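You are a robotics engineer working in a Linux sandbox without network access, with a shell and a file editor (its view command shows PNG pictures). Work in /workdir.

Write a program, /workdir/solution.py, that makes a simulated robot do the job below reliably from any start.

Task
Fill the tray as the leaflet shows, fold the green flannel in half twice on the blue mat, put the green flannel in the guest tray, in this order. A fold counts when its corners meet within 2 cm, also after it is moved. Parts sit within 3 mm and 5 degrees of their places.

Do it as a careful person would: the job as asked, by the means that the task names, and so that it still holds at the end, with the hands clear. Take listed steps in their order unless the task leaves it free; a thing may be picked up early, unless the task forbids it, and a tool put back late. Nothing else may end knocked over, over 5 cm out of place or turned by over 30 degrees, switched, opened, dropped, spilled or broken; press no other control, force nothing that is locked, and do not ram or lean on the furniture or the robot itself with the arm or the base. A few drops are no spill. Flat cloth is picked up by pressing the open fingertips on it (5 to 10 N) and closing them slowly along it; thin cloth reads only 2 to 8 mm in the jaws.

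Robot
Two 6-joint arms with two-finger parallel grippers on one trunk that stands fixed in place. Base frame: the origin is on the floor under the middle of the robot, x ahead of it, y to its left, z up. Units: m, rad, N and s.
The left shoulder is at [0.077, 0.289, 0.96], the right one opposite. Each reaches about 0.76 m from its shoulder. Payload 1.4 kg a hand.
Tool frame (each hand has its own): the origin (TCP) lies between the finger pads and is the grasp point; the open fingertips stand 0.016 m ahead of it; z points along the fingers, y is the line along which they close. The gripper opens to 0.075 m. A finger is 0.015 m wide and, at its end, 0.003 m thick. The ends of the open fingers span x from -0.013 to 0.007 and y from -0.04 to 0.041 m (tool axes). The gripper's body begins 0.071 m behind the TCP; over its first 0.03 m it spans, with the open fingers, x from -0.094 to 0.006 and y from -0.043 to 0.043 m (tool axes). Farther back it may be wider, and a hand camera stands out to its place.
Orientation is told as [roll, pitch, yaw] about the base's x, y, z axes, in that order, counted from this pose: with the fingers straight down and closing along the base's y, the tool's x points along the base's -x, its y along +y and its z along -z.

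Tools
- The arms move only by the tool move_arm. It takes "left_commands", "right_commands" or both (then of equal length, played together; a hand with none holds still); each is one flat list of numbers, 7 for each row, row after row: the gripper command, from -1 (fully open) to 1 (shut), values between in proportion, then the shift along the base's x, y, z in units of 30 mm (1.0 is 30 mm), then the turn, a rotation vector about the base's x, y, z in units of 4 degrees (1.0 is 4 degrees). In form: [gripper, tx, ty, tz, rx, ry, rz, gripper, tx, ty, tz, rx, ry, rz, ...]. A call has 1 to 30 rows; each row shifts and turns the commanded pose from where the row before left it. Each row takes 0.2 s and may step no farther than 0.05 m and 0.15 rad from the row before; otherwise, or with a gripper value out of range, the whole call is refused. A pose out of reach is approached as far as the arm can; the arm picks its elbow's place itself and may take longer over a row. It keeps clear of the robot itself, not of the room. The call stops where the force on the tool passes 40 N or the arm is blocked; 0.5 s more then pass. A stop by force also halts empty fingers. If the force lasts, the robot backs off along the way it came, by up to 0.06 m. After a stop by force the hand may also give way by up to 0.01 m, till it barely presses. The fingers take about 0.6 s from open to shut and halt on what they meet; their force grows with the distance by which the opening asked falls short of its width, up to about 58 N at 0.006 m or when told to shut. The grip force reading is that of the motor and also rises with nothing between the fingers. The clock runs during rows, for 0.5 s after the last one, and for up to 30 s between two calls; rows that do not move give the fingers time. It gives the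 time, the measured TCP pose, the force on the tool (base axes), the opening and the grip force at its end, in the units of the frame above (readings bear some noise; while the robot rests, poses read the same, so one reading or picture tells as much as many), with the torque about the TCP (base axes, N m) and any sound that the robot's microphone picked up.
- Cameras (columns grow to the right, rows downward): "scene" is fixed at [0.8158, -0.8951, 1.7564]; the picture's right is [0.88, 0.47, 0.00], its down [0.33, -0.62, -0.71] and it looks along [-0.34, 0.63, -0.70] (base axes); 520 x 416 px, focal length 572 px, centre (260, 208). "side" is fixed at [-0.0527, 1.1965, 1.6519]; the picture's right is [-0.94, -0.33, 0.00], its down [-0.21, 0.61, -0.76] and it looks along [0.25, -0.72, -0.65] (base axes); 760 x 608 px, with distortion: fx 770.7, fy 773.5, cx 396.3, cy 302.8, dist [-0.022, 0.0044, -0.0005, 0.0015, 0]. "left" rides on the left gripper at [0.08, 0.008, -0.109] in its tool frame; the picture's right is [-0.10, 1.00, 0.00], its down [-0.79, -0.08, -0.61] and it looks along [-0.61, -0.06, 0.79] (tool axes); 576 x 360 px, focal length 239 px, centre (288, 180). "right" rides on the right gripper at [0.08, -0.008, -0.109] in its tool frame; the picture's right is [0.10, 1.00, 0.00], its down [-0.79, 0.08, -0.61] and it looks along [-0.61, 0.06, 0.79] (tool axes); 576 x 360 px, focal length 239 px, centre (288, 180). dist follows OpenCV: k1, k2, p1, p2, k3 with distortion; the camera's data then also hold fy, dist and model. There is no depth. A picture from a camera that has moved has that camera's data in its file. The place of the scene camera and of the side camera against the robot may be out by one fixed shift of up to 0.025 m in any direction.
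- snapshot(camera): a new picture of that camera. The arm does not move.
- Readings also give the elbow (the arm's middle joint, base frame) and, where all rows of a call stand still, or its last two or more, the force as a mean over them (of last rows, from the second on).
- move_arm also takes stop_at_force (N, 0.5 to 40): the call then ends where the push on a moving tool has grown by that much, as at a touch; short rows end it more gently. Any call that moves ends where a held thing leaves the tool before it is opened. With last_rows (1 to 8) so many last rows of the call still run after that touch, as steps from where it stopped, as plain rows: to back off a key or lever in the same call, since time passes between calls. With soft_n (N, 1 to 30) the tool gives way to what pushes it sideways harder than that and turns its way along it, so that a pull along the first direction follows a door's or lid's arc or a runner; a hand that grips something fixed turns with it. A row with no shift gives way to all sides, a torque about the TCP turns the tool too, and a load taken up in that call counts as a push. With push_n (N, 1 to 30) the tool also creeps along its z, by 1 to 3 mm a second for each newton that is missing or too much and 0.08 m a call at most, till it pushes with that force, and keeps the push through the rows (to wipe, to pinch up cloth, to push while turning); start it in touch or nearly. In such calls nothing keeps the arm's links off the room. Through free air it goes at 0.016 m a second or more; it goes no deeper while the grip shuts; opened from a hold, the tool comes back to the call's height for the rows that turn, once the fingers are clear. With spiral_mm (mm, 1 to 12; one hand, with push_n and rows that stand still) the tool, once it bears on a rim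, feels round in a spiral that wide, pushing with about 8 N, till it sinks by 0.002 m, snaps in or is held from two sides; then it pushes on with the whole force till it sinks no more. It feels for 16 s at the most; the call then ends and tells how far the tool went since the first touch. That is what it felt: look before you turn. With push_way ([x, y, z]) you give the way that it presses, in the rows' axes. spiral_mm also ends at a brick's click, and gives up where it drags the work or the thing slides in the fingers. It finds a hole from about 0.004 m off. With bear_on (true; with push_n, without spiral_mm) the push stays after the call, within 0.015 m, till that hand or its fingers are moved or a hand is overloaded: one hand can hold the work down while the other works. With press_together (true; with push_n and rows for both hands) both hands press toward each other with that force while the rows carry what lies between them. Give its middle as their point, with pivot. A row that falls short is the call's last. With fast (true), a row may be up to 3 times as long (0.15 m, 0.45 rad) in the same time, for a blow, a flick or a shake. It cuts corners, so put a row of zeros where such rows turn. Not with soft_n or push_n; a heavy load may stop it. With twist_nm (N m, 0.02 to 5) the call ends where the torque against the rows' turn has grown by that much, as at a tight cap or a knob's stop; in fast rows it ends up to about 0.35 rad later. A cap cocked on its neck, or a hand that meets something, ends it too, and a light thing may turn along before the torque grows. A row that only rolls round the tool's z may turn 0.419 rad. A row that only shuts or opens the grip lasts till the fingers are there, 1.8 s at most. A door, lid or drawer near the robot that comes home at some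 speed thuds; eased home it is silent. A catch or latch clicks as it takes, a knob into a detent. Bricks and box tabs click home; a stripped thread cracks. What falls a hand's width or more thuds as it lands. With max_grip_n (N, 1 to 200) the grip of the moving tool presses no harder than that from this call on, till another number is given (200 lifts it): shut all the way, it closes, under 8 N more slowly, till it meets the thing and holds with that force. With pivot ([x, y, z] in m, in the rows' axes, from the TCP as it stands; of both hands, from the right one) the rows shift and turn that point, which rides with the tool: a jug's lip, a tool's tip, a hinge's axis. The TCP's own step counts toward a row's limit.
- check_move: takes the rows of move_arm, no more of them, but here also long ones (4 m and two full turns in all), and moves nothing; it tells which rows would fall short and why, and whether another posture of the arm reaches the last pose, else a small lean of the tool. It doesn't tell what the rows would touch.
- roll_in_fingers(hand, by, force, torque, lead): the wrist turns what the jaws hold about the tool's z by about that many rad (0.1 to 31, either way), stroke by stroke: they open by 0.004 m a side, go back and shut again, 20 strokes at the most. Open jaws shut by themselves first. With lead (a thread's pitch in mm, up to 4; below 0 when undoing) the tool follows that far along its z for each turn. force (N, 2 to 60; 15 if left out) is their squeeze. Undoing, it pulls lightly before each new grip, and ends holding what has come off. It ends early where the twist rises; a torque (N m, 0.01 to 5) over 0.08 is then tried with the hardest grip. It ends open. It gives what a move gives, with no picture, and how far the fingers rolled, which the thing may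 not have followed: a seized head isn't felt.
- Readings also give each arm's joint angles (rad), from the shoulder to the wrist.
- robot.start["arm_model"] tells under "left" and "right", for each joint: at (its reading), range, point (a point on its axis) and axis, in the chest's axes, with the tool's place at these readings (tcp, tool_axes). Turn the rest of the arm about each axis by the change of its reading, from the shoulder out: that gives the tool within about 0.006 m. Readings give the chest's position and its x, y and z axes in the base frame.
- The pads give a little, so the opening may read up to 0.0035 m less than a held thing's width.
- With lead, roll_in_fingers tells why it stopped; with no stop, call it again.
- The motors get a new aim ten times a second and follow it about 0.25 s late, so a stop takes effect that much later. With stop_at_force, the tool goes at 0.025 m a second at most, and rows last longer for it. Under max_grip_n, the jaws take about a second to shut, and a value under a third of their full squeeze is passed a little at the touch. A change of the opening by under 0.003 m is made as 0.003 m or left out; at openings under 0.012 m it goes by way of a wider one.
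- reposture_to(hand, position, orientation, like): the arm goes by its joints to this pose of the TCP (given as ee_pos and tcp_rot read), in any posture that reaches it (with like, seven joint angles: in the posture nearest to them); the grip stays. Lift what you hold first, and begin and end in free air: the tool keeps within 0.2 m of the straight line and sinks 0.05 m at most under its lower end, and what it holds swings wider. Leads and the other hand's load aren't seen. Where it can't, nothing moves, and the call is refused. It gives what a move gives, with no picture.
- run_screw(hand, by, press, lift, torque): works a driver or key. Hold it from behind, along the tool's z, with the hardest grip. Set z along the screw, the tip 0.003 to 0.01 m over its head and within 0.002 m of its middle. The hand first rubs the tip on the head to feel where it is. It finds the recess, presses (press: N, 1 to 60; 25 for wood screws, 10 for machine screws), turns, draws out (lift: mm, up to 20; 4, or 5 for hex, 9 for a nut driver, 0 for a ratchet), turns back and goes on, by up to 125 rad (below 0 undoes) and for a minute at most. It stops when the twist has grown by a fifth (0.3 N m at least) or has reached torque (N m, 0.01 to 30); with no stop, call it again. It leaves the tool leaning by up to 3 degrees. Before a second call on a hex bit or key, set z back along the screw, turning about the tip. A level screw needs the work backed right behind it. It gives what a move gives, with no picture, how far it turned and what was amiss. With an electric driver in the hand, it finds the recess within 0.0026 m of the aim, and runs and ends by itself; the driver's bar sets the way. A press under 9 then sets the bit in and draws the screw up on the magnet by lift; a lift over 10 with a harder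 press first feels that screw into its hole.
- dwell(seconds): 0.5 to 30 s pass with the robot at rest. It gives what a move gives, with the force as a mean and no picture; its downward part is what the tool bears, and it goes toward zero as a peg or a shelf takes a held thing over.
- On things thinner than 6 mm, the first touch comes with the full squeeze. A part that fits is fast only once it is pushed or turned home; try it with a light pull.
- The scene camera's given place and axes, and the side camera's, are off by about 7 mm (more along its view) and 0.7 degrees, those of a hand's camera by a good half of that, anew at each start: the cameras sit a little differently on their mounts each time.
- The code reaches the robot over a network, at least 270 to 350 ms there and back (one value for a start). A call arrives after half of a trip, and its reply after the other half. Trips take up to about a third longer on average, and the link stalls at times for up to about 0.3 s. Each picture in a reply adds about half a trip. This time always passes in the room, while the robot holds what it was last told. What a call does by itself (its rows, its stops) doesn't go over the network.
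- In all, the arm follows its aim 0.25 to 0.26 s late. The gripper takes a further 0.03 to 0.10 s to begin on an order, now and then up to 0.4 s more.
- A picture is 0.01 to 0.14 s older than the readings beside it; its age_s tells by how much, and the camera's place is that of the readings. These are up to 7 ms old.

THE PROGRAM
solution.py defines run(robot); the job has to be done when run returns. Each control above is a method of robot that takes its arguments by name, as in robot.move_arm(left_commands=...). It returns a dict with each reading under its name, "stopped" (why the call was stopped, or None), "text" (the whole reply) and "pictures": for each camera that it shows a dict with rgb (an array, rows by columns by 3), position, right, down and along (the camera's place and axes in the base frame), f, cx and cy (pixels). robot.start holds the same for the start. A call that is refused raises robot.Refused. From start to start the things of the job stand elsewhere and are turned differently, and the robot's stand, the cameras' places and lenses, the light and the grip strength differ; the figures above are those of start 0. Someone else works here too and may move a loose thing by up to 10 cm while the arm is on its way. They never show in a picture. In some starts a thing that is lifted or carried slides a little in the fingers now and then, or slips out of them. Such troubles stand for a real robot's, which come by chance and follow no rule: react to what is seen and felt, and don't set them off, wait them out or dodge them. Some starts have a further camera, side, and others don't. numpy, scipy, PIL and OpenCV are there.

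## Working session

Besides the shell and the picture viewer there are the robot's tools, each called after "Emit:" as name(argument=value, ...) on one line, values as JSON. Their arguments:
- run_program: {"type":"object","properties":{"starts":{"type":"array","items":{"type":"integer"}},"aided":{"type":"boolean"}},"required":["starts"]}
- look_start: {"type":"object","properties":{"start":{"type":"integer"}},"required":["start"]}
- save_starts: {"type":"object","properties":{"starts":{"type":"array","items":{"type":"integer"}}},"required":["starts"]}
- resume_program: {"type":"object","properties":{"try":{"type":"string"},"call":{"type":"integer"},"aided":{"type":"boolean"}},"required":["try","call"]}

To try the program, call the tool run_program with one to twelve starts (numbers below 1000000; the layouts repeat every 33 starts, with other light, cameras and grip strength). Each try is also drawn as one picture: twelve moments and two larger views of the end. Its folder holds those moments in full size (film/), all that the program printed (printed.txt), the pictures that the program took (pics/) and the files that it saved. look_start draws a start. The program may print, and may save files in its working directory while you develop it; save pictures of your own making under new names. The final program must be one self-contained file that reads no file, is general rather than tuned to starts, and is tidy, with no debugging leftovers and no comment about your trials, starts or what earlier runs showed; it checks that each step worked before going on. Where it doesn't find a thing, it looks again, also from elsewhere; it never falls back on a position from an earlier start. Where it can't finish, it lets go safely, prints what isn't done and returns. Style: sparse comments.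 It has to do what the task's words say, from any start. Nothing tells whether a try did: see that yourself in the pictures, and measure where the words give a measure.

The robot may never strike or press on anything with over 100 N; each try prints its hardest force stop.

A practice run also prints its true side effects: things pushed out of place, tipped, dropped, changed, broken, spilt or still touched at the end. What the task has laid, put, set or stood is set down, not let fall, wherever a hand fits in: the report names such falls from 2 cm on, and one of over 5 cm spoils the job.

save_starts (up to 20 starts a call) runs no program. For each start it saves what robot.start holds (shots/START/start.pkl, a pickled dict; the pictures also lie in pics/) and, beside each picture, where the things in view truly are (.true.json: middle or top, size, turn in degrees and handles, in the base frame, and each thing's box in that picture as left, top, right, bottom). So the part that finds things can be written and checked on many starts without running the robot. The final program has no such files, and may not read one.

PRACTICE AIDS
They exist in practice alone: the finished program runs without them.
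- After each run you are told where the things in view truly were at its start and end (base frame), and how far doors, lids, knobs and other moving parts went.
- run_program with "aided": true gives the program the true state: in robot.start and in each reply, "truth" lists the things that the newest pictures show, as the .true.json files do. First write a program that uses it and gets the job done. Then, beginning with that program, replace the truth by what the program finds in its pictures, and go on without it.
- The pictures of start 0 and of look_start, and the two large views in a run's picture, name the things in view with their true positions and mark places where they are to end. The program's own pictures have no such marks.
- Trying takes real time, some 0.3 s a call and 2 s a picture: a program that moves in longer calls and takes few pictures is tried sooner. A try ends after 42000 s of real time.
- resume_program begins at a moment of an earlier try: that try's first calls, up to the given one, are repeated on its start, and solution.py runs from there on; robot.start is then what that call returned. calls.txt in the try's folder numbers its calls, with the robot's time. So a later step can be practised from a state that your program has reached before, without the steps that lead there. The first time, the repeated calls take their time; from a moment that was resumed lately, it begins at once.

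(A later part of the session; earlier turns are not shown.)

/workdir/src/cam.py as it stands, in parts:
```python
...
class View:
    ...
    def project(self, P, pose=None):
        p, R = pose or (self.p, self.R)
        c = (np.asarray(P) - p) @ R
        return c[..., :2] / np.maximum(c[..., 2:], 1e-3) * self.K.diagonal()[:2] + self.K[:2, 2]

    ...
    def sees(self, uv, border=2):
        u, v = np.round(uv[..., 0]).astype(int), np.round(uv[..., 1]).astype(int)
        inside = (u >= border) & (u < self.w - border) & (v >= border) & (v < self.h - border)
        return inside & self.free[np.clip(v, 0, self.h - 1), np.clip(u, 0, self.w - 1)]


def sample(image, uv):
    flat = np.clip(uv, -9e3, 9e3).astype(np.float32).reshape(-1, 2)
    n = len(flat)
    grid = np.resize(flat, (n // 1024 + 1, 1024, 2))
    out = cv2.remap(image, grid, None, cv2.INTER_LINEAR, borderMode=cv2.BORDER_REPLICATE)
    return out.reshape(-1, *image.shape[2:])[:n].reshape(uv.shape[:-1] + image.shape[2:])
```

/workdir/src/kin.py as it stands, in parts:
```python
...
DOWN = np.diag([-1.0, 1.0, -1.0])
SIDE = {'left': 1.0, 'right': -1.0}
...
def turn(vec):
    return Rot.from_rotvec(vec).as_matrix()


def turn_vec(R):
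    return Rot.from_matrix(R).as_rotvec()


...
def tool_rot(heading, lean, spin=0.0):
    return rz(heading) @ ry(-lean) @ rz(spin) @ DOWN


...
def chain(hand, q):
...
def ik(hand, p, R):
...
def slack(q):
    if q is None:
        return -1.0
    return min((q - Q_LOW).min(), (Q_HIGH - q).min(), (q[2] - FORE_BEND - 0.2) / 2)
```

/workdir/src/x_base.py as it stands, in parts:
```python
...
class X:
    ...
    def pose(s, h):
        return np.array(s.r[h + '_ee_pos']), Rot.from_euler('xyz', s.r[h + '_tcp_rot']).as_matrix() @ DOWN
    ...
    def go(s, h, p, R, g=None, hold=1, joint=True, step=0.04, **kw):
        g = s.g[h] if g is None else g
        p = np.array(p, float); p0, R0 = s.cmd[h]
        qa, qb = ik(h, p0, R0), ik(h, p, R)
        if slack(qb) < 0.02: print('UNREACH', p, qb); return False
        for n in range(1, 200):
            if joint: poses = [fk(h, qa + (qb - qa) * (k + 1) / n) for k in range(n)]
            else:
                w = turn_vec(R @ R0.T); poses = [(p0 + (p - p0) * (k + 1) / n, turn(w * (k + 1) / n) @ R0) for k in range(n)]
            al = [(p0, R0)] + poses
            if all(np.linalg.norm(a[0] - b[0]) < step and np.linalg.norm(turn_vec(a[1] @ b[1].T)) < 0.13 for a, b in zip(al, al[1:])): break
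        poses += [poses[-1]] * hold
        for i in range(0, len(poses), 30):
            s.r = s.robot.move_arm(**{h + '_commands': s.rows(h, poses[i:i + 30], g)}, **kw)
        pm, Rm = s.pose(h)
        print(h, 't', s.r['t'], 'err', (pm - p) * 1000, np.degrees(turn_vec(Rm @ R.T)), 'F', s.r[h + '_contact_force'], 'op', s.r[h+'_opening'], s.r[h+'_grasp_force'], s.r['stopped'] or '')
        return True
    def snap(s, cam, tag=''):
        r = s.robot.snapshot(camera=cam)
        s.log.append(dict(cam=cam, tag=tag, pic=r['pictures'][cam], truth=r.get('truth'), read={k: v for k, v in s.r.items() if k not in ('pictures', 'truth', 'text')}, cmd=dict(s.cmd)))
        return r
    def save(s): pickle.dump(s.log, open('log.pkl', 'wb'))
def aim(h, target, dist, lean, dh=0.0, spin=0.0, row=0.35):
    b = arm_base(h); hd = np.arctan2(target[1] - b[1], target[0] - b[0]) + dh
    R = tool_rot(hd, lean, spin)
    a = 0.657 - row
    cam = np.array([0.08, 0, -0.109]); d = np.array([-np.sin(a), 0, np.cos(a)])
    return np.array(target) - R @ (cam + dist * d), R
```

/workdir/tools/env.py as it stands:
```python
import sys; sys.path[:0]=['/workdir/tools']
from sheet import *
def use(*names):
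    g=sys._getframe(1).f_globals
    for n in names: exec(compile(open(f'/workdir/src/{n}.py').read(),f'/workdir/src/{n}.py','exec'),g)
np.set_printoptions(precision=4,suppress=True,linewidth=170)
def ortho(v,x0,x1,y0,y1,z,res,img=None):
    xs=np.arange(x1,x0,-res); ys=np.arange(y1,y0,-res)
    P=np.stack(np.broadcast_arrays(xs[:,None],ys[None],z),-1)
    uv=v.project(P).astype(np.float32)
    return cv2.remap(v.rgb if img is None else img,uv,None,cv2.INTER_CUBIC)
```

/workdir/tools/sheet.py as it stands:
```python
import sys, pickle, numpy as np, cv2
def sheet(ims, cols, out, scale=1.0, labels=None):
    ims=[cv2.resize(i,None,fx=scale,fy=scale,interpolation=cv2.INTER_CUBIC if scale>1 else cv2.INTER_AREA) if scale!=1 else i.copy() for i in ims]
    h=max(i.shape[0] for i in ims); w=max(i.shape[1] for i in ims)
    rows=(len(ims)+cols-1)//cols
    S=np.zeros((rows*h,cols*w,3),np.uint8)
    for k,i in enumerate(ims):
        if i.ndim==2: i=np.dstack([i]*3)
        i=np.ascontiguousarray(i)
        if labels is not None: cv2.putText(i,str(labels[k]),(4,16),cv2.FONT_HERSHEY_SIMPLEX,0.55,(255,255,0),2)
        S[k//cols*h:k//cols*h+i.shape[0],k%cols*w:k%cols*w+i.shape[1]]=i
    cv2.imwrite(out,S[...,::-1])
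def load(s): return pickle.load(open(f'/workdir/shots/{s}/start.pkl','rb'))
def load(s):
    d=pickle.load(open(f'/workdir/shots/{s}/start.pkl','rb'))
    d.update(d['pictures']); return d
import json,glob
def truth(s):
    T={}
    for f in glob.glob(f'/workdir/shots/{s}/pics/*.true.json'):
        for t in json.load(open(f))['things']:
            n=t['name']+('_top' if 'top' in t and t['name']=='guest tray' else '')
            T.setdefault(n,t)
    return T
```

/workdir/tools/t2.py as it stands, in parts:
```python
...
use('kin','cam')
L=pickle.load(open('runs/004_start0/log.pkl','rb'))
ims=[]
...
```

View /workdir/v/a.png

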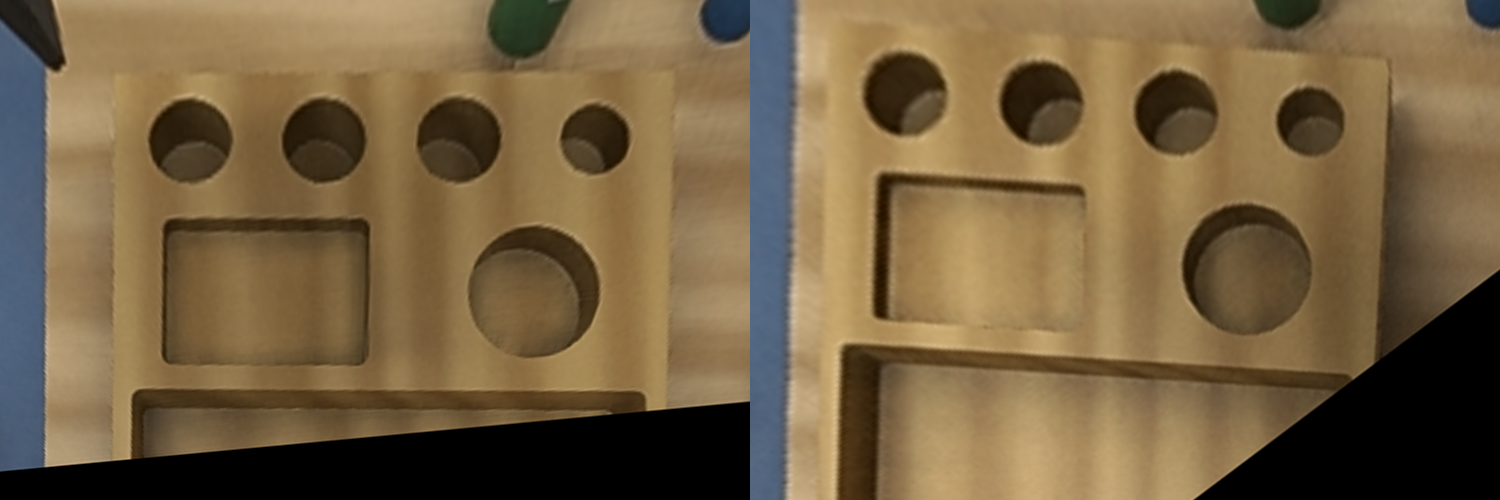

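```bash
cd /workdir; cat > tools/t3.py <<'E'
from env import *
use('kin','cam')
from scipy.optimize import least_squares
G0=np.array([0.139,0.078,0.026,0.016,0.013, 0.080,-0.055,0.025, 0.080,0.048,0.028,0.040, 0.020,0.012,0.008, 0.0,0.0])
def circle(c,r,n):
    a=np.arange(n)*2*np.pi/n; N=np.stack([np.cos(a),np.sin(a),0*a],1)
    return np.array([*c,0])+r*N,N
def rect(c,hx,hy,step,cut=0.004):
    P=[];N=[]
    for nx,ny in ((1,0),(-1,0),(0,1),(0,-1)):
        L=(hy if nx else hx)-cut; t=np.linspace(-L,L,max(int(2*L/step),2))
        P.append(np.stack([c[0]+nx*hx+t*abs(ny),c[1]+ny*hy+t*abs(nx),0*t],1)); N.append(np.tile([nx,ny,0.],(len(t),1)))
    return np.vstack(P),np.vstack(N)
def model(G):
    out=[]
    def add(PN,sg,z,kind,top=0,wid=0):
        P,N=PN; P=P+[0,0,z]; out.append(np.c_[P,sg*N,np.full(len(P),kind),np.full(len(P),top),np.full(len(P),wid)])
    top=0.768
    for y,r in ((G[1],G[3]),(G[2],G[3]),(-G[2],G[3]),(-G[1],G[4])): add(circle((G[0],y),r,24),-1,top,3)
    add(circle(G[5:7],G[7],36),-1,top,0); add(circle(G[5:7],G[7],36),-1,top-G[13],1)
    def rr(c,hx,hy,n):
        P,N=rect((0,0),n[0],n[1],n[2]); return P+N*[hx-n[0],hy-n[1],0]+[*c,0],N
    add(rr(G[8:10],G[10],G[11],(.028,.04,.004)),-1,top,0); add(rr(G[8:10],G[10],G[11],(.028,.04,.004)),-1,top-G[14],1)
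    add(rect((-0.057,0),0.1,0.1,0.006),-1,top,0); add(rect((-0.057,0),0.1,0.1,0.006,0.02),-1,0.748,1)
    add(rect((0,0),0.165,0.108,0.006),1,top,0); add(rect((0,0),0.165,0.108,0.006),1,0.74,1)
    add(rect((0.025+G[15],0.425+G[16]),0.21,0.28,0.012),1,0.7405,2)
    return np.vstack(out)
def feats(v):
    f=v.rgb.astype(np.float32)+6
    lum=np.log(f[...,0]+f[...,1]); blue=(f[...,2]-f[...,0])/(np.mean(f)*1.5)
    return lum,blue
def gripmask(v):
    m=np.zeros((v.h,v.w),bool); g=cv2.GaussianBlur(v.rgb,(0,0),1).astype(int)
    d=(g.max(2)<95)&(g.max(2)-g.min(2)<22); lab,n=ndimage.label(d)
    ids=np.unique(lab[340,200:380]); m=np.isin(lab,ids[ids>0]); m=ndimage.binary_dilation(m,iterations=5); m[215:,90:500]=1
    return ~m
def prep(v,M,off,pose):
    P=M[:,:3]+off; N=M[:,3:6]; k=M[:,6]
    d=pose[0]-P; dist=np.linalg.norm(d,axis=1); facing=(d*N).sum(1)/dist
    uv=v.project(P,pose); T=np.cross([0,0,1],N); t=v.project(P+1e-4*T,pose)-uv; n=np.stack([t[:,1],-t[:,0]],1); n/=np.linalg.norm(n,axis=1,keepdims=True)+1e-12
    n*=np.sign(((v.project(P+1e-4*N,pose)-uv)*n).sum(1))[:,None]
    ok=v.sees(uv,4)&(((P-pose[0])@pose[1][:,2])>0.03)&((facing>0.15)|(k>=2))
    sign=np.where(k==1,1.,-1.)
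    return P,uv,n*sign[:,None],ok,k
def measure(v,M,off,pose,rng):
    lum,blue=v.f
    P,uv,n,ok,k=prep(v,M,off,pose)
    s=np.arange(-rng-1,rng+1.01,0.25); t=np.stack([n[:,1],-n[:,0]],1)
    Q=uv[:,None,None]+s[None,:,None,None]*n[:,None,None]+np.array([-1,0,1.])[None,None,:,None]*t[:,None,None]
    pr=np.where((k==2)[:,None],sample(blue,Q).mean(2),sample(np.exp(lum),Q).mean(2)); pr=np.where((k==2)[:,None],pr,pr/pr.mean(1,keepdims=True))
    g=ndimage.gaussian_filter1d(pr,2.5,axis=1,order=1)[:,4:-4]*4; s=s[4:-4]
    i=np.clip(g.argmax(1),1,len(s)-2); r=np.arange(len(i)); a,b,c=g[r,i-1],g[r,i],g[r,i+1]
    d=s[i]+0.25*np.clip(0.5*(a-c)/np.minimum(a-2*b+c,-1e-9),-1,1)
    ok&=(b>0.09)&(np.abs(d)<rng-0.3)
    return np.nonzero(ok)[0],(uv+n*d[:,None])[ok],n[ok]
def moved(v,x): return v.p+x[:3],turn(x[3:6])@v.R
def fit(v,M,off):
    v.f=feats(v); v.free=gripmask(v)
    P,uv,n,ok,k=prep(v,M,off,(v.p,v.R)); ok&=(k!=1)
    gr=[]
    for im in v.f:
        b=cv2.GaussianBlur(im,(0,0),2); gr.append(np.dstack([cv2.Sobel(b,-1,1,0),cv2.Sobel(b,-1,0,1)])/8*v.free[...,None])
    a=np.radians(np.arange(-7,7.1,0.7)); W=np.stack(np.meshgrid(a,a,a[::2]),-1).reshape(-1,3)
    Rs=v.R@Rot.from_rotvec(W).as_matrix(); tcp=v.p+v.R[:,2]*0.135
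    ps=tcp-Rs[:,:,2]*0.135
    c=np.einsum('wpi,wij->wpj',P[ok][None,::2]-ps[:,None],Rs); U=c[...,:2]/c[...,2:]*v.K[0,0]+v.K[:2,2]
    gg=np.where((k[ok][::2]==2)[None,:,None],sample(gr[1],U),sample(gr[0],U))
    sc=(np.clip((gg*n[ok][::2]).sum(-1),-0.02,0.08)*v.sees(U)).sum(1); b=sc.argmax()
    x=np.r_[ps[b]-v.p,turn_vec(Rs[b]@v.R.T)]
    for rng in (6,4,3,2,2):
        idx,q,nn=measure(v,M,off,moved(v,x),rng); P=M[idx,:3]+off
        f=lambda x: np.r_[((v.project(P,moved(v,x))-q)*nn).sum(1),x[:3]/0.05]
        o=least_squares(f,x,loss='cauchy',f_scale=rng/6,x_scale=0.01); x=o.x
    return x,(idx,q,nn),np.median(np.abs(o.fun))
if __name__=='__main__':
    V=[];X=[];O=[];OFF=[];E=[]
    M=model(G0)
    for s in (0,2,10):
        L=pickle.load(open(f'runs/004_start{s}/log.pkl','rb')); off=np.r_[truth(s)['guest tray']['centre'][:2],0]
        for e in L[:44]:
            v=View(e['pic']); x,o,r=fit(v,M,off); V.append(v);X.append(x);O.append(o);OFF.append(off); E.append((s,e['cam'],e['read'],{k:w for k,w in e['pic'].items() if k!='rgb'}))
    G=G0.copy()
    for it in range(3):
        A=[];B=[]; M=model(G); dM=[(model(G+np.eye(len(G))[j]*1e-5)-M)[:,:3]/1e-5 for j in range(len(G))]
        for i,v in enumerate(V):
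            idx,q,nn=measure(v,M,OFF[i],moved(v,X[i]),2); P=M[idx,:3]+OFF[i]
            f=lambda x,P=P: ((v.project(P,moved(v,x))-q)*nn).sum(1)
            o=least_squares(f,X[i],loss='cauchy',f_scale=0.3,x_scale=0.01); X[i]=o.x; r=f(o.x); w=1/np.sqrt(1+(r/0.3)**2); O[i]=(len(r),np.median(np.abs(r)))
            if O[i][1]>0.3: continue
            Jx=np.array([(f(o.x+np.eye(6)[j]*1e-6)-r)/1e-6 for j in range(6)]).T*w[:,None]
            Jg=np.array([(f(o.x,P+d[idx]*1e-6)-r)/1e-6 for d in dM]).T*w[:,None]
            A.append(Jg-Jx@np.linalg.lstsq(Jx,Jg,rcond=None)[0]); B.append(r*w)
        G-=np.linalg.lstsq(np.vstack(A),np.concatenate(B),rcond=1e-8)[0]; print(G*1000)
    print(np.array(O).T.round(2)[:,::4])
    pickle.dump([(e,moved(v,x),o) for e,v,x,o in zip(E,V,X,O)],open('v/poses.pkl','wb'))
    ims=[]
    for i in (0,3,23,50,70,100):
        v=V[i]; im=v.rgb.copy(); P,uv,n,ok,k=prep(v,M,OFF[i],moved(v,X[i]))
        for u in uv[ok]: im[int(round(u[1])),int(round(u[0]))]=(255,0,0)
        ims.append(im[:230])
    sheet(ims,2,'v/a.png',1.5)
E
time python3 tools/t3.py
```

```text
[138.9357  78.0638  25.9975  15.8777  12.9102  80.7777 -55.7745  24.8505 162.9243  48.0109 -54.0494  40.0755  20.      12.7521   7.2751  -0.0756   0.215 ]
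[138.9516  78.0909  26.      15.8334  12.859   80.9579 -55.9663  24.8901 159.3808  49.1766 -50.3502  38.7783  20.      12.9779   7.0431  -0.1262   0.2799]
[138.9725  78.0995  25.9992  15.8184  12.8385  81.0441 -56.0409  24.8901 170.7469  49.1736 -61.6644  38.6256  20.      13.0582   6.9985  -0.1271   0.2993]
[[439.   323.   374.   357.   392.   293.   300.   317.   308.   308.   341.   372.   391.   363.   290.   332.   313.   319.   282.   304.   368.   354.   421.
  369.   282.   413.   462.   321.   358.   336.   299.   304.   307.  ]
 [  0.1    0.08   0.09   0.09   0.1    0.1    0.08   0.12   0.11   0.09   0.11   0.12   0.07   0.09   0.14   0.1    0.09   0.2    0.11   0.15   0.18   0.17   0.11
    0.09   0.13   0.09   0.11   0.1    0.27   0.23   0.16   0.21   0.25]]/workdir/tools/t3.py:50: RuntimeWarning: invalid value encountered in divide
  pr=np.where((k==2)[:,None],sample(blue,Q).mean(2),sample(np.exp(lum),Q).mean(2)); pr=np.where((k==2)[:,None],pr,pr/pr.mean(1,keepdims=True))

real	0m24.944s
user	0m24.571s
sys	0m1.934s
```

View /workdir/v/a.png

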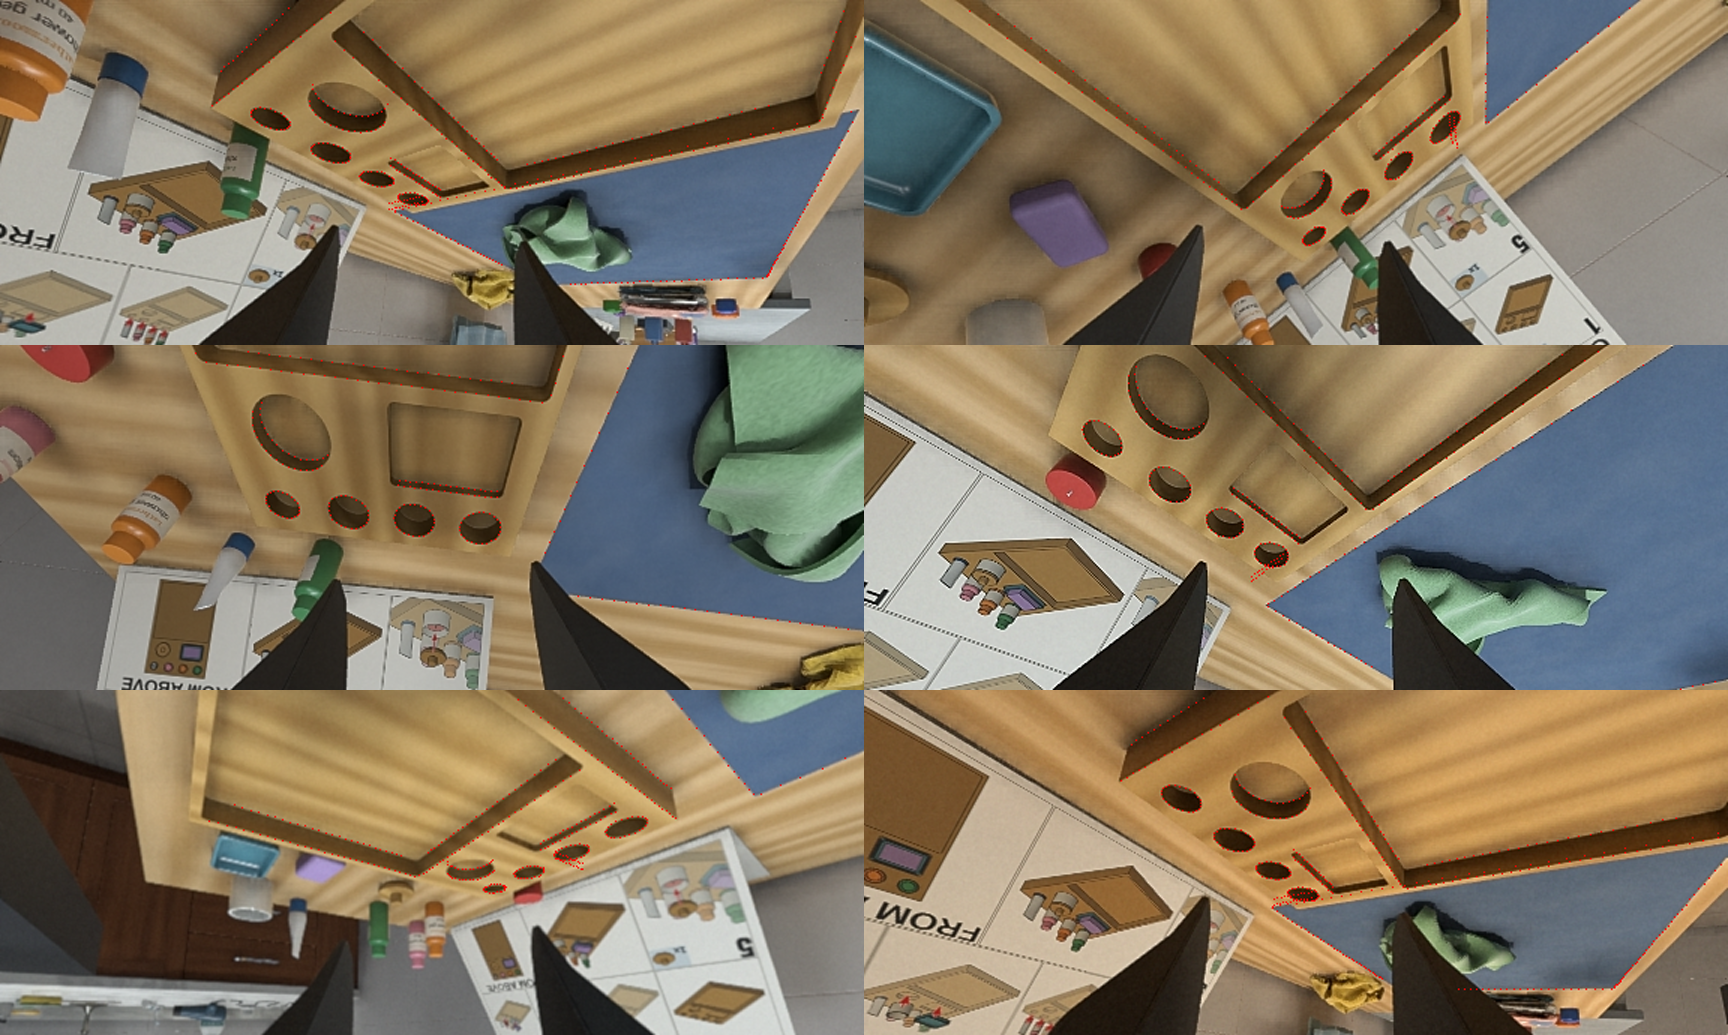

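```bash
cd /workdir
cat > tools/t4.py <<'E'
from env import *
use('kin','cam')
from scipy.optimize import least_squares
D=pickle.load(open('v/poses.pkl','rb'))
for s in (0,2,10):
  for h in ('right','left'):
    rows=[]
    for (ss,cam,rd,pic),(p,R),o in D:
        if ss!=s or cam!=h or o[1]>0.3: continue
        q=np.delete(rd[h+'_joint angles'],2); pr=np.array(rd[h+'_ee_pos']); Rr=Rot.from_euler('xyz',rd[h+'_tcp_rot']).as_matrix()@DOWN
        Rc=Rot.from_matrix(np.array([pic['right'],pic['down'],pic['along']]).T).as_matrix(); pc=np.array(pic['position'])
        mR=Rr.T@Rc; mp=Rr.T@(pc-pr)
        Rt=R@mR.T; pt=p-Rt@mp
        rows.append((q,pr,Rr,pt,Rt,mp,turn_vec(mR)))
    print(s,h,len(rows),'mount',np.mean([r[5] for r in rows],0),np.mean([r[6] for r in rows],0),np.std([r[5] for r in rows],0),np.std([r[6] for r in rows],0))
    dp=np.array([r[3]-r[1] for r in rows])*1000; dw=np.degrees([turn_vec(r[4]@r[2].T) for r in rows]); dwt=np.degrees([turn_vec(r[2].T@r[4]) for r in rows])
    dq=np.degrees([ik(h,r[3],r[4])-r[0] if ik(h,r[3],r[4]) is not None else np.full(6,np.nan) for r in rows])
    print('  dp',dp.mean(0).round(1),dp.std(0).round(1),'dw',dw.mean(0).round(1),dw.std(0).round(1),'tool',dwt.mean(0).round(1),dwt.std(0).round(1))
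    if s==0 and h=='right':
        for r,a,b,c in list(zip(rows,dp,dwt,dq))[:12]: print('   ',r[0].round(2),a.round(1),b.round(1),c.round(1))
E
python3 tools/t4.py
```

```text
0 right 22 mount [ 0.0808 -0.0077 -0.1097] [-0.5333 -0.4855  1.4154] [0.0003 0.0005 0.0003] [0.0012 0.0012 0.0007]
  dp [-2.2 -6.  -5.3] [2.1 2.2 1.4] dw [-1.5  1.4  3.2] [0.6 0.5 0.2] tool [-1.   1.8 -3.1] [0.9 0.6 0.3]
    [ 0.5   0.28  2.01  0.13  1.38 -0.22] [-0.6 -8.  -6.7] [-1.4  1.7 -2.7] [-1.1  0.9 -0.5  2.  -1.7 -4.1]
    [ 0.45 -0.15  2.35  0.16  1.41 -0.54] [-2.  -5.  -6.1] [-1.9  1.1 -3. ] [-1.   0.6  0.   1.5 -1.7 -4.1]
    [0.62 0.34 1.96 0.16 1.72 0.18] [-1.7 -7.6 -7.2] [-1.   2.2 -3.4] [-1.   0.8 -0.4  1.7 -1.8 -3.8]
    [0.53 0.18 2.12 0.23 1.66 1.27] [-5.  -0.7 -5.5] [ 1.2  1.9 -3.3] [-0.3  0.9 -0.8  1.6 -1.5 -3.4]
    [ 0.52  0.8   0.78  1.21  1.57 -0.02] [-2.1 -6.  -3.8] [-1.3  2.  -2.9] [-0.6  1.4 -1.9  2.6 -1.3 -3.5]
    [ 0.83  0.15  2.11  0.2   1.85 -0.26] [ 0.7 -9.  -7.8] [-1.6  1.8 -3.7] [-1.3  0.6  0.2  1.3 -1.9 -4.1]
    [0.71 0.02 2.06 0.43 1.58 0.01] [-2.3 -6.9 -6.9] [-1.2  2.1 -3.4] [-0.8  0.6  0.2  1.4 -1.7 -4.1]
    [ 0.7   0.93  0.88  0.94  1.62 -1.  ] [ 2.9 -7.4 -5.5] [-2.4  0.1 -3.2] [-1.   1.3 -1.8  2.6 -1.6 -4.1]
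    [0.65 0.29 1.51 0.96 1.65 0.18] [-3.8 -5.3 -4.4] [-1.   2.2 -3.3] [-0.5  0.6 -0.1  1.5 -1.5 -3.6]
    [0.4  0.68 1.17 0.87 1.44 0.62] [-4.8 -2.5 -3.3] [-0.1  2.3 -2.9] [-0.3  0.9 -1.3  2.2 -1.4 -3.5]
    [ 0.43  0.33  1.92  0.18  1.3  -0.3 ] [-0.8 -8.2 -6.4] [-1.5  1.6 -2.5] [-1.1  0.8 -0.6  2.1 -1.6 -4. ]
    [0.71 0.6  1.26 0.86 1.66 0.14] [-1.6 -7.9 -5.1] [-1.   2.3 -3.2] [-0.9  0.7 -0.5  1.9 -1.7 -3.8]
0 left 22 mount [ 0.0806  0.0086 -0.1098] [-0.4974 -0.5485  1.6023] [0.0006 0.0005 0.0002] [0.0014 0.0014 0.001 ]
  dp [ 1.1 -0.7 -4.7] [1.4 1.1 0.5] dw [1.4 1.  0.7] [0.2 0.2 0.2] tool [-0.7  1.5 -0.3] [0.6 0.5 0.2]
2 right 22 mount [ 0.0797 -0.0076 -0.109 ] [-0.5346 -0.4835  1.4146] [0.0003 0.0005 0.0002] [0.0007 0.0013 0.0009]
  dp [ 3.8  1.6 -0.6] [0.9 2.2 2.2] dw [-0.8 -1.6 -2.7] [0.6 0.5 0.2] tool [ 2.3 -0.7  1.9] [0.9 1.1 0.2]
2 left 22 mount [ 0.0794  0.0078 -0.1091] [-0.4973 -0.5464  1.6015] [0.0003 0.0004 0.0002] [0.0008 0.0013 0.0008]
  dp [-6.9  1.4 -5.6] [1.5 3.  1.6] dw [-1.6  1.2  0.9] [0.2 0.2 0.5] tool [ 1.3 -0.1 -1.7] [0.3 0.5 0.2]
10 right 22 mount [ 0.0807 -0.0077 -0.1096] [-0.5346 -0.484   1.4154] [0.0002 0.0004 0.0002] [0.0009 0.0011 0.0006]
  dp [ 12.1 -11.8  -7.4] [3.2 3.9 3.2] dw [-5.9  1.3  3.3] [0.6 0.4 0.7] tool [ 2.   3.8 -4.8] [2.  1.4 0.6]
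10 left 22 mount [ 0.0804  0.0084 -0.1097] [-0.4966 -0.5468  1.6022] [0.0004 0.0004 0.0003] [0.0009 0.001  0.0009]
  dp [ 0.8 -0.6 -2.5] [1.8 1.2 0.9] dw [ 1.2  0.4 -1.3] [0.2 0.2 0.1] tool [0.1 0.8 1.5] [0.6 0.3 0.2]
```

```bash
cd /workdir; cat > tools/t5.py <<'E'
from env import *
use('kin','cam')
from scipy.optimize import least_squares
D=pickle.load(open('v/poses.pkl','rb'))
def grav(h,q):
    p,R,P,A=chain(h,q)
    ms=[(1,(P[1]+P[2])/2,1.5),(2,(P[2]+P[3])/2,1.0),(3,(P[3]+P[4])/2,0.47),(4,P[4]+R[:,2]*0.02,0.4),(5,P[4]+R@[0.01,0,0.08],0.6)]
    return np.array([sum(np.cross(c-P[j],[0,0,-9.8*m])@A[j] for k,c,m in ms if k>=j) for j in range(6)])
for s in (0,2,10):
  for h in ('right','left'):
    rows=[]; prev=None
    for (ss,cam,rd,pic),(p,R),o in D:
        if ss!=s or cam!=h: continue
        q=np.delete(rd[h+'_joint angles'],2)
        Rc=Rot.from_matrix(np.array([pic['right'],pic['down'],pic['along']]).T).as_matrix(); pc=np.array(pic['position'])
        pr=np.array(rd[h+'_ee_pos'])
        sg=np.zeros(6) if prev is None else np.tanh((q-prev)/0.02); prev=q
        rows.append((q,pc,Rc,p,R,chain(h,q),grav(h,q),sg))
    def res(x,mode):
        out=[]
        for q,pc,Rc,p,R,(pt,Rt,P,A),g,sg in rows[1:]:
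            dq=x[:6]+x[12:18]*g*mode[0]+x[18:24]*sg*mode[1]
            pp=pc+Rc@x[6:9]; RR=Rc@turn(x[9:12])
            for j in range(5,-1,-1):
                T=turn(A[j]*dq[j]); pp=P[j]+T@(pp-P[j]); RR=T@RR
            pp=pp+x[24:27]*mode[2]; RR=turn(x[27:30]*mode[2])@RR
            e=(p+R[:,2]*.135)-(pp+RR[:,2]*.135)
            out+=[e*1000,np.degrees(turn_vec(R@RR.T))*4]
        return np.r_[np.concatenate(out),x*10]
    for mode in ((0,0,0),(1,0,0),(1,1,0),(1,1,1)):
        o=least_squares(res,np.zeros(30),args=(mode,),x_scale=0.01); r=o.fun[:-30].reshape(-1,6); x=o.x
        print(s,h,mode,'rms mm',r[:,:3].std(0).round(2),'deg',(r[:,3:].std(0)/4).round(2))
        if mode==(1,1,0): print('      off',np.degrees(x[:6]).round(2),'cam',(x[6:9]*1000).round(1),np.degrees(x[9:12]).round(2),'comp',np.degrees(x[13:17]).round(2),'back',np.degrees(x[18:24]).round(2))
E
python3 tools/t5.py
```

```text
0 right (0, 0, 0) rms mm [0.89 1.37 0.92] deg [0.15 0.12 0.15]
0 right (1, 0, 0) rms mm [0.77 1.27 0.61] deg [0.18 0.16 0.14]
0 right (1, 1, 0) rms mm [0.47 0.82 0.63] deg [0.15 0.16 0.11]
      off [-0.8   1.23 -1.53  1.12 -1.39 -2.24] cam [-2.6 -1.  -2.7] [ 0.43  1.11 -1.08] comp [-0.03  0.15  0.3  -0.33] back [-0.17  0.01  0.04 -0.   -0.1  -0.05]
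0 right (1, 1, 1) rms mm [0.38 0.29 0.46] deg [0.06 0.05 0.08]
0 left (0, 0, 0) rms mm [0.68 0.87 0.57] deg [0.11 0.09 0.16]
0 left (1, 0, 0) rms mm [0.64 0.82 0.43] deg [0.12 0.11 0.16]
0 left (1, 1, 0) rms mm [0.44 0.54 0.42] deg [0.08 0.1  0.11]
      off [ 0.1   0.78 -1.43  1.06  0.92 -0.56] cam [-3.6  1.6  4.4] [ 0.38  0.56 -0.79] comp [-0.01  0.16  0.16  0.82] back [-0.16 -0.01  0.02  0.02 -0.05  0.02]
0 left (1, 1, 1) rms mm [0.39 0.32 0.38] deg [0.05 0.04 0.09]
2 right (0, 0, 0) rms mm [0.82 1.06 1.34] deg [0.17 0.13 0.19]
2 right (1, 0, 0) rms mm [0.67 0.93 0.57] deg [0.2  0.11 0.18]
2 right (1, 1, 0) rms mm [0.61 0.8  0.54] deg [0.19 0.09 0.11]
      off [ 1.1  -1.5   1.64 -1.28  2.78  0.35] cam [3.4 0.5 4.8] [ 0.16 -1.76  1.71] comp [ 0.1  -0.15  0.57  0.21] back [-0.11 -0.01 -0.02  0.02 -0.07 -0.12]
2 right (1, 1, 1) rms mm [0.4  0.42 0.39] deg [0.07 0.05 0.08]
2 left (0, 0, 0) rms mm [0.73 0.79 1.12] deg [0.1  0.1  0.19]
2 left (1, 0, 0) rms mm [0.64 0.78 0.69] deg [0.14 0.08 0.17]
2 left (1, 1, 0) rms mm [0.5  0.71 0.67] deg [0.14 0.09 0.14]
      off [-0.5  -1.68  2.72 -0.93 -1.41  0.41] cam [-4.2 -6.2 -0.5] [ 0.11  0.27 -0.87] comp [ 0.08 -0.24  0.41  1.83] back [-0.1  -0.04 -0.02 -0.01 -0.04  0.02]
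2 left (1, 1, 1) rms mm [0.49 0.41 0.65] deg [0.07 0.06 0.1 ]
10 right (0, 0, 0) rms mm [2.23 2.67 3.27] deg [0.3  0.18 0.2 ]
10 right (1, 0, 0) rms mm [1.92 2.34 1.7 ] deg [0.43 0.37 0.19]
10 right (1, 1, 0) rms mm [1.73 1.83 1.68] deg [0.41 0.37 0.18]
      off [-0.47  3.95 -3.91  4.55  2.28 -1.33] cam [-12.9   4.1   7.9] [ 0.31  2.68 -2.84] comp [-0.18  0.18 -0.16 -1.37] back [-0.24 -0.02 -0.03 -0.02 -0.05 -0.09]
10 right (1, 1, 1) rms mm [1.75 0.56 0.64] deg [0.05 0.08 0.11]
10 left (0, 0, 0) rms mm [0.66 1.17 0.97] deg [0.14 0.07 0.16]
10 left (1, 0, 0) rms mm [0.65 1.06 0.65] deg [0.18 0.09 0.16]
10 left (1, 1, 0) rms mm [0.5  0.74 0.58] deg [0.13 0.1  0.12]
      off [-0.11  0.94 -1.45  0.73  0.43 -1.73] cam [-2.6  2.4  2.3] [-0.2  -0.24 -0.4 ] comp [-0.03  0.19  0.12  0.34] back [-0.19  0.    0.1   0.09 -0.08  0.04]
10 left (1, 1, 1) rms mm [0.38 0.43 0.47] deg [0.06 0.06 0.1 ]
```

```bash
cd /workdir; cat > tools/t6.py <<'E'
exec(open('tools/t5.py').read().split('for s in (0,2,10)')[0])
import itertools
def data(s,h):
    rows=[]; prev=None
    for (ss,cam,rd,pic),(p,R),o in D:
        if ss!=s or cam!=h: continue
        q=np.delete(rd[h+'_joint angles'],2)
        Rc=Rot.from_matrix(np.array([pic['right'],pic['down'],pic['along']]).T).as_matrix(); pc=np.array(pic['position'])
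        sg=np.zeros(6) if prev is None else np.tanh((q-prev)/0.02); prev=q
        rows.append((q,pc,Rc,p,R,chain(h,q),grav(h,q),sg,o))
    return rows[1:]
def res(x,rows,m):
    x=x*m; out=[]
    for q,pc,Rc,p,R,(pt,Rt,P,A),g,sg,o in rows:
        dq=x[:6]+x[12:18]*g+x[18:24]*sg+x[33:39]*(q-[0,0,1.5,0,1.57,0])
        pp=pc+Rc@x[6:9]; RR=Rc@turn(x[9:12])
        for j in range(5,-1,-1):
            T=turn(A[j]*dq[j]); pp=P[j]+T@(pp-P[j]); RR=T@RR
            if j in (1,2,3): pp=pp+(P[j+1]-P[j])/np.linalg.norm(P[j+1]-P[j])*x[29+j]
        pp=turn(x[27:30])@(pp-P[0])+P[0]+x[24:27]; RR=turn(x[27:30])@RR
        e=(p+R[:,2]*.135)-(pp+RR[:,2]*.135)
        out+=[e*1000,np.degrees(turn_vec(R@RR.T))*5]
    return np.r_[np.concatenate(out),x*15]
G=dict(off=range(6),mp=range(6,9),mr=range(9,12),comp=range(12,18),back=range(18,24),bp=range(24,27),br=range(27,30),len=range(30,33),scale=range(33,39))
for names in (list(G),['off','mp','mr','comp','back','bp'],['off','mp','mr','comp','back','br'],['off','mp','mr','comp','back','bp','br'],['off','mp','mr','back','bp','br'],['mp','mr','comp','back','bp','br']):
    m=np.zeros(39); m[[i for n in names for i in G[n]]]=1; print(names); line=[]
    for s in (0,2,10):
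      for h in ('right','left'):
        rows=data(s,h); o=least_squares(res,np.zeros(39),args=(rows,m),x_scale=0.01,loss='soft_l1'); r=o.fun[:-39].reshape(-1,6); x=o.x
        line.append(np.sqrt(np.mean(r**2)).round(2))
        if len(names)==7: print('  ',np.degrees(x[:6]).round(1),(x[6:9]*1e3).round(1),np.degrees(x[9:12]).round(1),'b',(x[24:27]*1e3).round(1),np.degrees(x[27:30]).round(1),np.degrees(x[13:17]).round(2),np.abs(r).max().round(1))
    print('  ',line)
E
python3 tools/t6.py
```

```text
['off', 'mp', 'mr', 'comp', 'back', 'bp', 'br', 'len', 'scale']
   [np.float64(0.23), np.float64(0.24), np.float64(0.19), np.float64(0.3), np.float64(0.85), np.float64(0.32)]
['off', 'mp', 'mr', 'comp', 'back', 'bp']
   [np.float64(0.37), np.float64(0.36), np.float64(0.43), np.float64(0.51), np.float64(0.92), np.float64(0.42)]
['off', 'mp', 'mr', 'comp', 'back', 'br']
   [np.float64(0.66), np.float64(0.43), np.float64(0.49), np.float64(0.47), np.float64(1.73), np.float64(0.59)]
['off', 'mp', 'mr', 'comp', 'back', 'bp', 'br']
   [-0.2  0.2  0.2  1.1 -1.7 -1.6] [-2.7 -1.5 -3.5] [ 0.3  1.1 -1.2] b [ 6.8  0.4 -0.5] [-0.2 -0.7 -0.2] [0.03 0.07 0.25 1.34] 0.8
   [ 0.1 -0.   0.1  1.1  0.5  0.4] [-2.   0.4  4.8] [ 0.3  0.2 -0.3] b [ 3.9 -0.7 -1. ] [ 0.2 -0.8 -0.1] [0.05 0.01 0.41 1.3 ] 0.7
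   [ 0.3  0.7 -0.2 -1.1  2.2  1.2] [-0.1  0.7  5.7] [ 0.3 -0.9  0.9] b [-5.4  0.7 -0.8] [ 0.1 -1.4  0.3] [0.05 0.04 0.42 1.15] 0.7
   [-0.3  0.3 -0.1 -0.7 -2.3  0.9] [-3.6 -4.8 -1. ] [ 0.2  0.2 -0.8] b [-2.8  3.9 -1.1] [ 0.3 -1.1  0.3] [0.04 0.07 0.26 1.33] 1.0
   [ 0.1 -0.1  0.6  4.2  2.  -2.3] [-8.   3.8  3.7] [ 0.1  1.4 -1.6] b [19.  5. -4.] [ 0.2 -0.8  0.1] [ 0.06 -0.03  0.47  1.71] 9.3
   [ 0.1 -0.4  0.7  0.5 -0.  -0.4] [-0.6  1.7  2.6] [-0.2 -0.8  0.2] b [ 5.7 -0.5 -0.3] [ 0.3 -0.6 -0.1] [0.04 0.01 0.41 0.57] 1.0
   [np.float64(0.25), np.float64(0.25), np.float64(0.2), np.float64(0.31), np.float64(0.91), np.float64(0.33)]
['off', 'mp', 'mr', 'back', 'bp', 'br']
   [np.float64(0.29), np.float64(0.31), np.float64(0.27), np.float64(0.35), np.float64(0.93), np.float64(0.36)]
['mp', 'mr', 'comp', 'back', 'bp', 'br']
   [np.float64(0.93), np.float64(0.4), np.float64(1.18), np.float64(0.98), np.float64(1.85), np.float64(0.36)]
```

```bash
cd /workdir
cat > tools/t7.py <<'E'
from env import *
use('kin','cam')
L=pickle.load(open('runs/004_start0/log.pkl','rb'))
m=np.mean([e['pic']['rgb'] for e in L[:22]],0)
m=(255*(m/255)**0.6).astype(np.uint8)
im=cv2.resize(m[130:360,80:480],None,fx=4,fy=4,interpolation=cv2.INTER_CUBIC)
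e=L[0]; v=View(e['pic']); rd=e['read']; pr=np.array(rd['right_ee_pos']); Rr=Rot.from_euler('xyz',rd['right_tcp_rot']).as_matrix()@DOWN
for y in (-.0375,.0375):
    for x in (0.007,-0.013):
        for z in (0.016,0,-0.071):
            u=(v.project(pr+Rr@[x,y,z])+0.5-[80,130])*4; cv2.circle(im,(int(u[0]),int(u[1])),3,(255,0,0) if x>0 else (0,255,0),-1)
for u in range(100,480,20): cv2.putText(im,str(u),((u-80)*4,12),0,0.4,(0,0,255)); cv2.line(im,((u-80)*4,0),((u-80)*4,20),(0,0,255))
for u in range(140,360,20): cv2.putText(im,str(u),(0,(u-130)*4),0,0.4,(0,0,255)); cv2.line(im,(0,(u-130)*4),(40,(u-130)*4),(0,0,255))
sheet([im],1,'v/a.png')
E
python3 tools/t7.py
```

```text
(no output)
```

View /workdir/v/a.png

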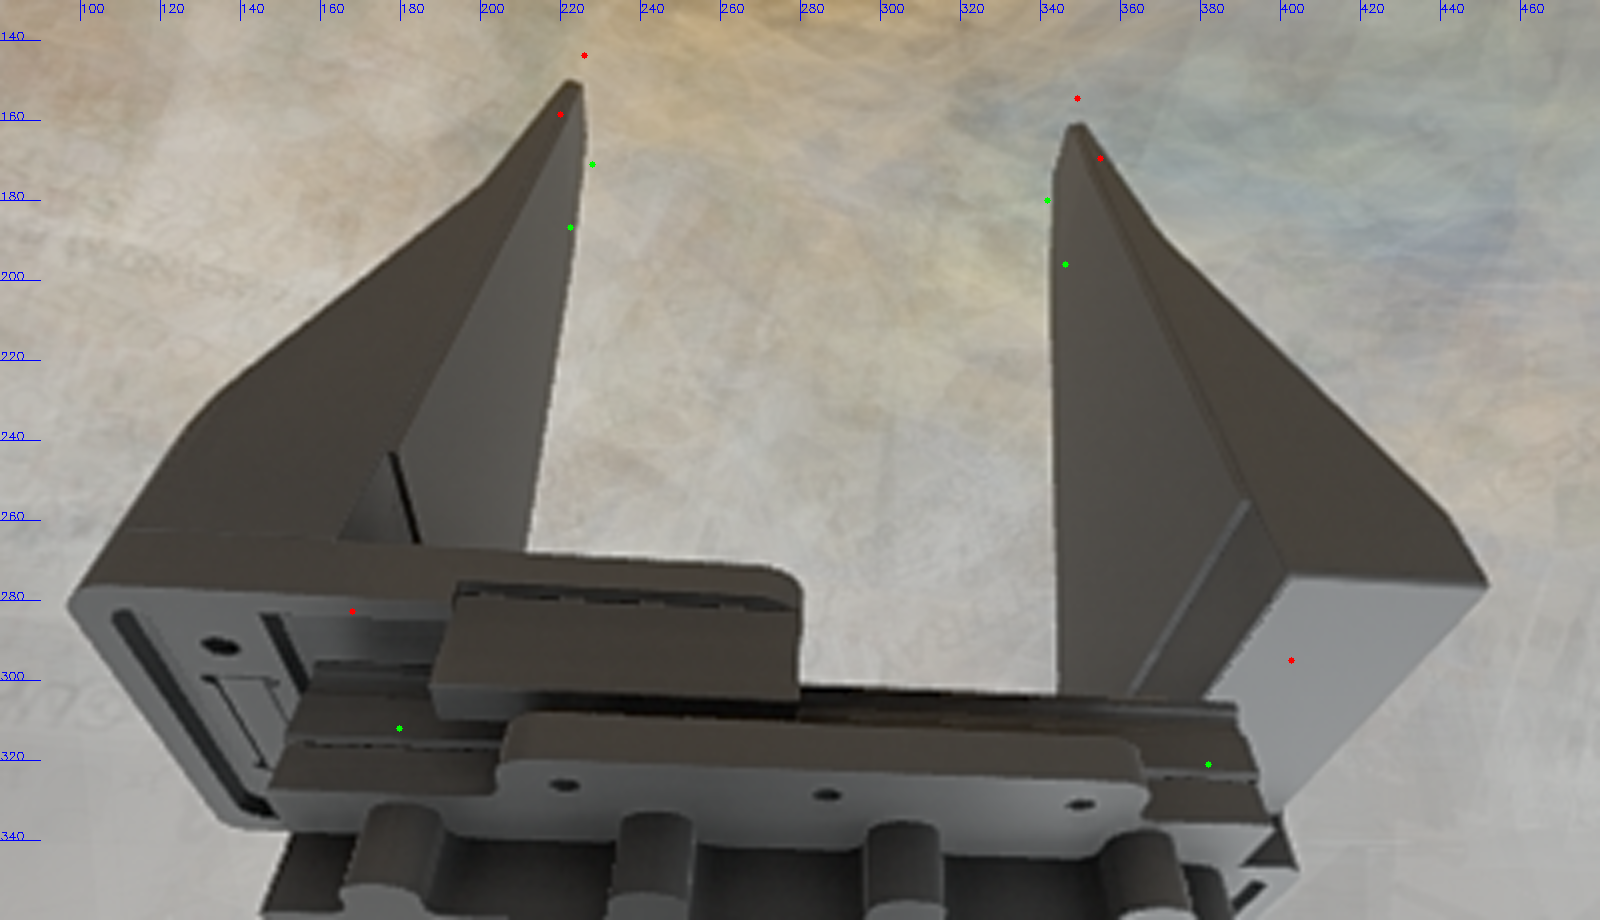

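```bash
cd /workdir; sed -i "s/^        print(h, 't', s.r\['t'\]/        say(h, 't', s.r['t']/; s/print('UNREACH'/say('UNREACH'/" src/x_base.py; cat >> src/x_base.py <<'E'
def say(*a):
    with open('say.txt', 'a') as f: print(*a, file=f)
E
cat > src/x2.py <<'E'
def run(robot):
    x = X(robot)
    T = {t['name']: t for t in robot.start['truth'] if 'centre' in t}
    tx, ty, _ = T['guest tray']['centre']
    x.go('left', [0.3, 0.5, 0.98], tool_rot(0.6, 0.2))
    x.go('right', [0.4, -0.3, 1.05], tool_rot(0, 0.5))
    for h in SIDE:
        for g in (-1, -0.4, 0.3, 1, -1):
            x.go(h, *x.cmd[h], g=g, hold=6); x.snap(h, 'open')
    x.go('right', [0.33, -0.02, 0.98], tool_rot(0.0, 0.0))
    for d,dh in ((0.3,-0.5),(0.27,-0.8)):
        p, R = aim('left', [0.35, -0.02, 1.02], d, 0.8, dh, 0, 0.1)
        if x.go('left', p, R): x.snap('left', 'side')
    x.go('left', [0.3, 0.5, 0.98], tool_rot(0.6, 0.2))
    x.go('right', [0.4, -0.3, 1.05], tool_rot(0, 0.5))
    r = x.snap('right', 'far')
    lf = [t for t in r['truth'] if t['name'] == 'leaflet']
    say(lf)
    c = np.array(lf[0]['centre']) if lf else np.array([tx + 0.35, ty - 0.08, 0.873])
    for dy, dz, d in ((0, -0.06, 0.2), (-0.12, -0.06, 0.18), (0.05, -0.07, 0.17), (0.0, 0.03, 0.2)):
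        p, R = aim('right', c + [dz * 0.7, dy, dz], d, 0.3, 0, 0, 0.3)
        for lean in (0.3, 0.4, 0.5, 0.6, 0.7, 0.8):
            p, R = aim('right', c + [dz * 0.7, dy, dz], d, lean, 0, 0, 0.3)
            if slack(ik('right', p, R)) > 0.03 and p[2] > 0.86: break
        say(p, lean)
        if p[2] > 0.86 and x.go('right', p, R): x.snap('right', 'leaflet')
    x.go('right', [0.4, -0.3, 1.0], tool_rot(0, 0.5))
    for n, t in T.items():
        if n in ('guest tray', 'leaflet', 'green flannel'): continue
        for lean in (0.1, 0.3, 0.5):
            p, R = aim('right', t['centre'], 0.22, lean, 0, 0, 0.3)
            p[2] = max(p[2], 0.865)
            if slack(ik('right', p, R)) > 0.03:
                x.go('right', p, R); x.snap('right', n); break
    x.go('right', [0.3, -0.5, 1.0], tool_rot(-0.5, 0.3))
    c = np.array(T['green flannel']['centre'])
    for d, lean, sp in ((0.36, -0.05, 0), (0.28, -0.15, 0), (0.25, 0.0, 1.2), (0.25, 0.0, -1.2)):
        p, R = aim('left', c, d, lean, 0, sp, 0.33)
        if x.go('left', p, R): x.snap('left', 'cloth')
    x.save()
E
cat src/kin.py src/x_base.py src/x2.py > solution.py
```

```text
(no output)
```

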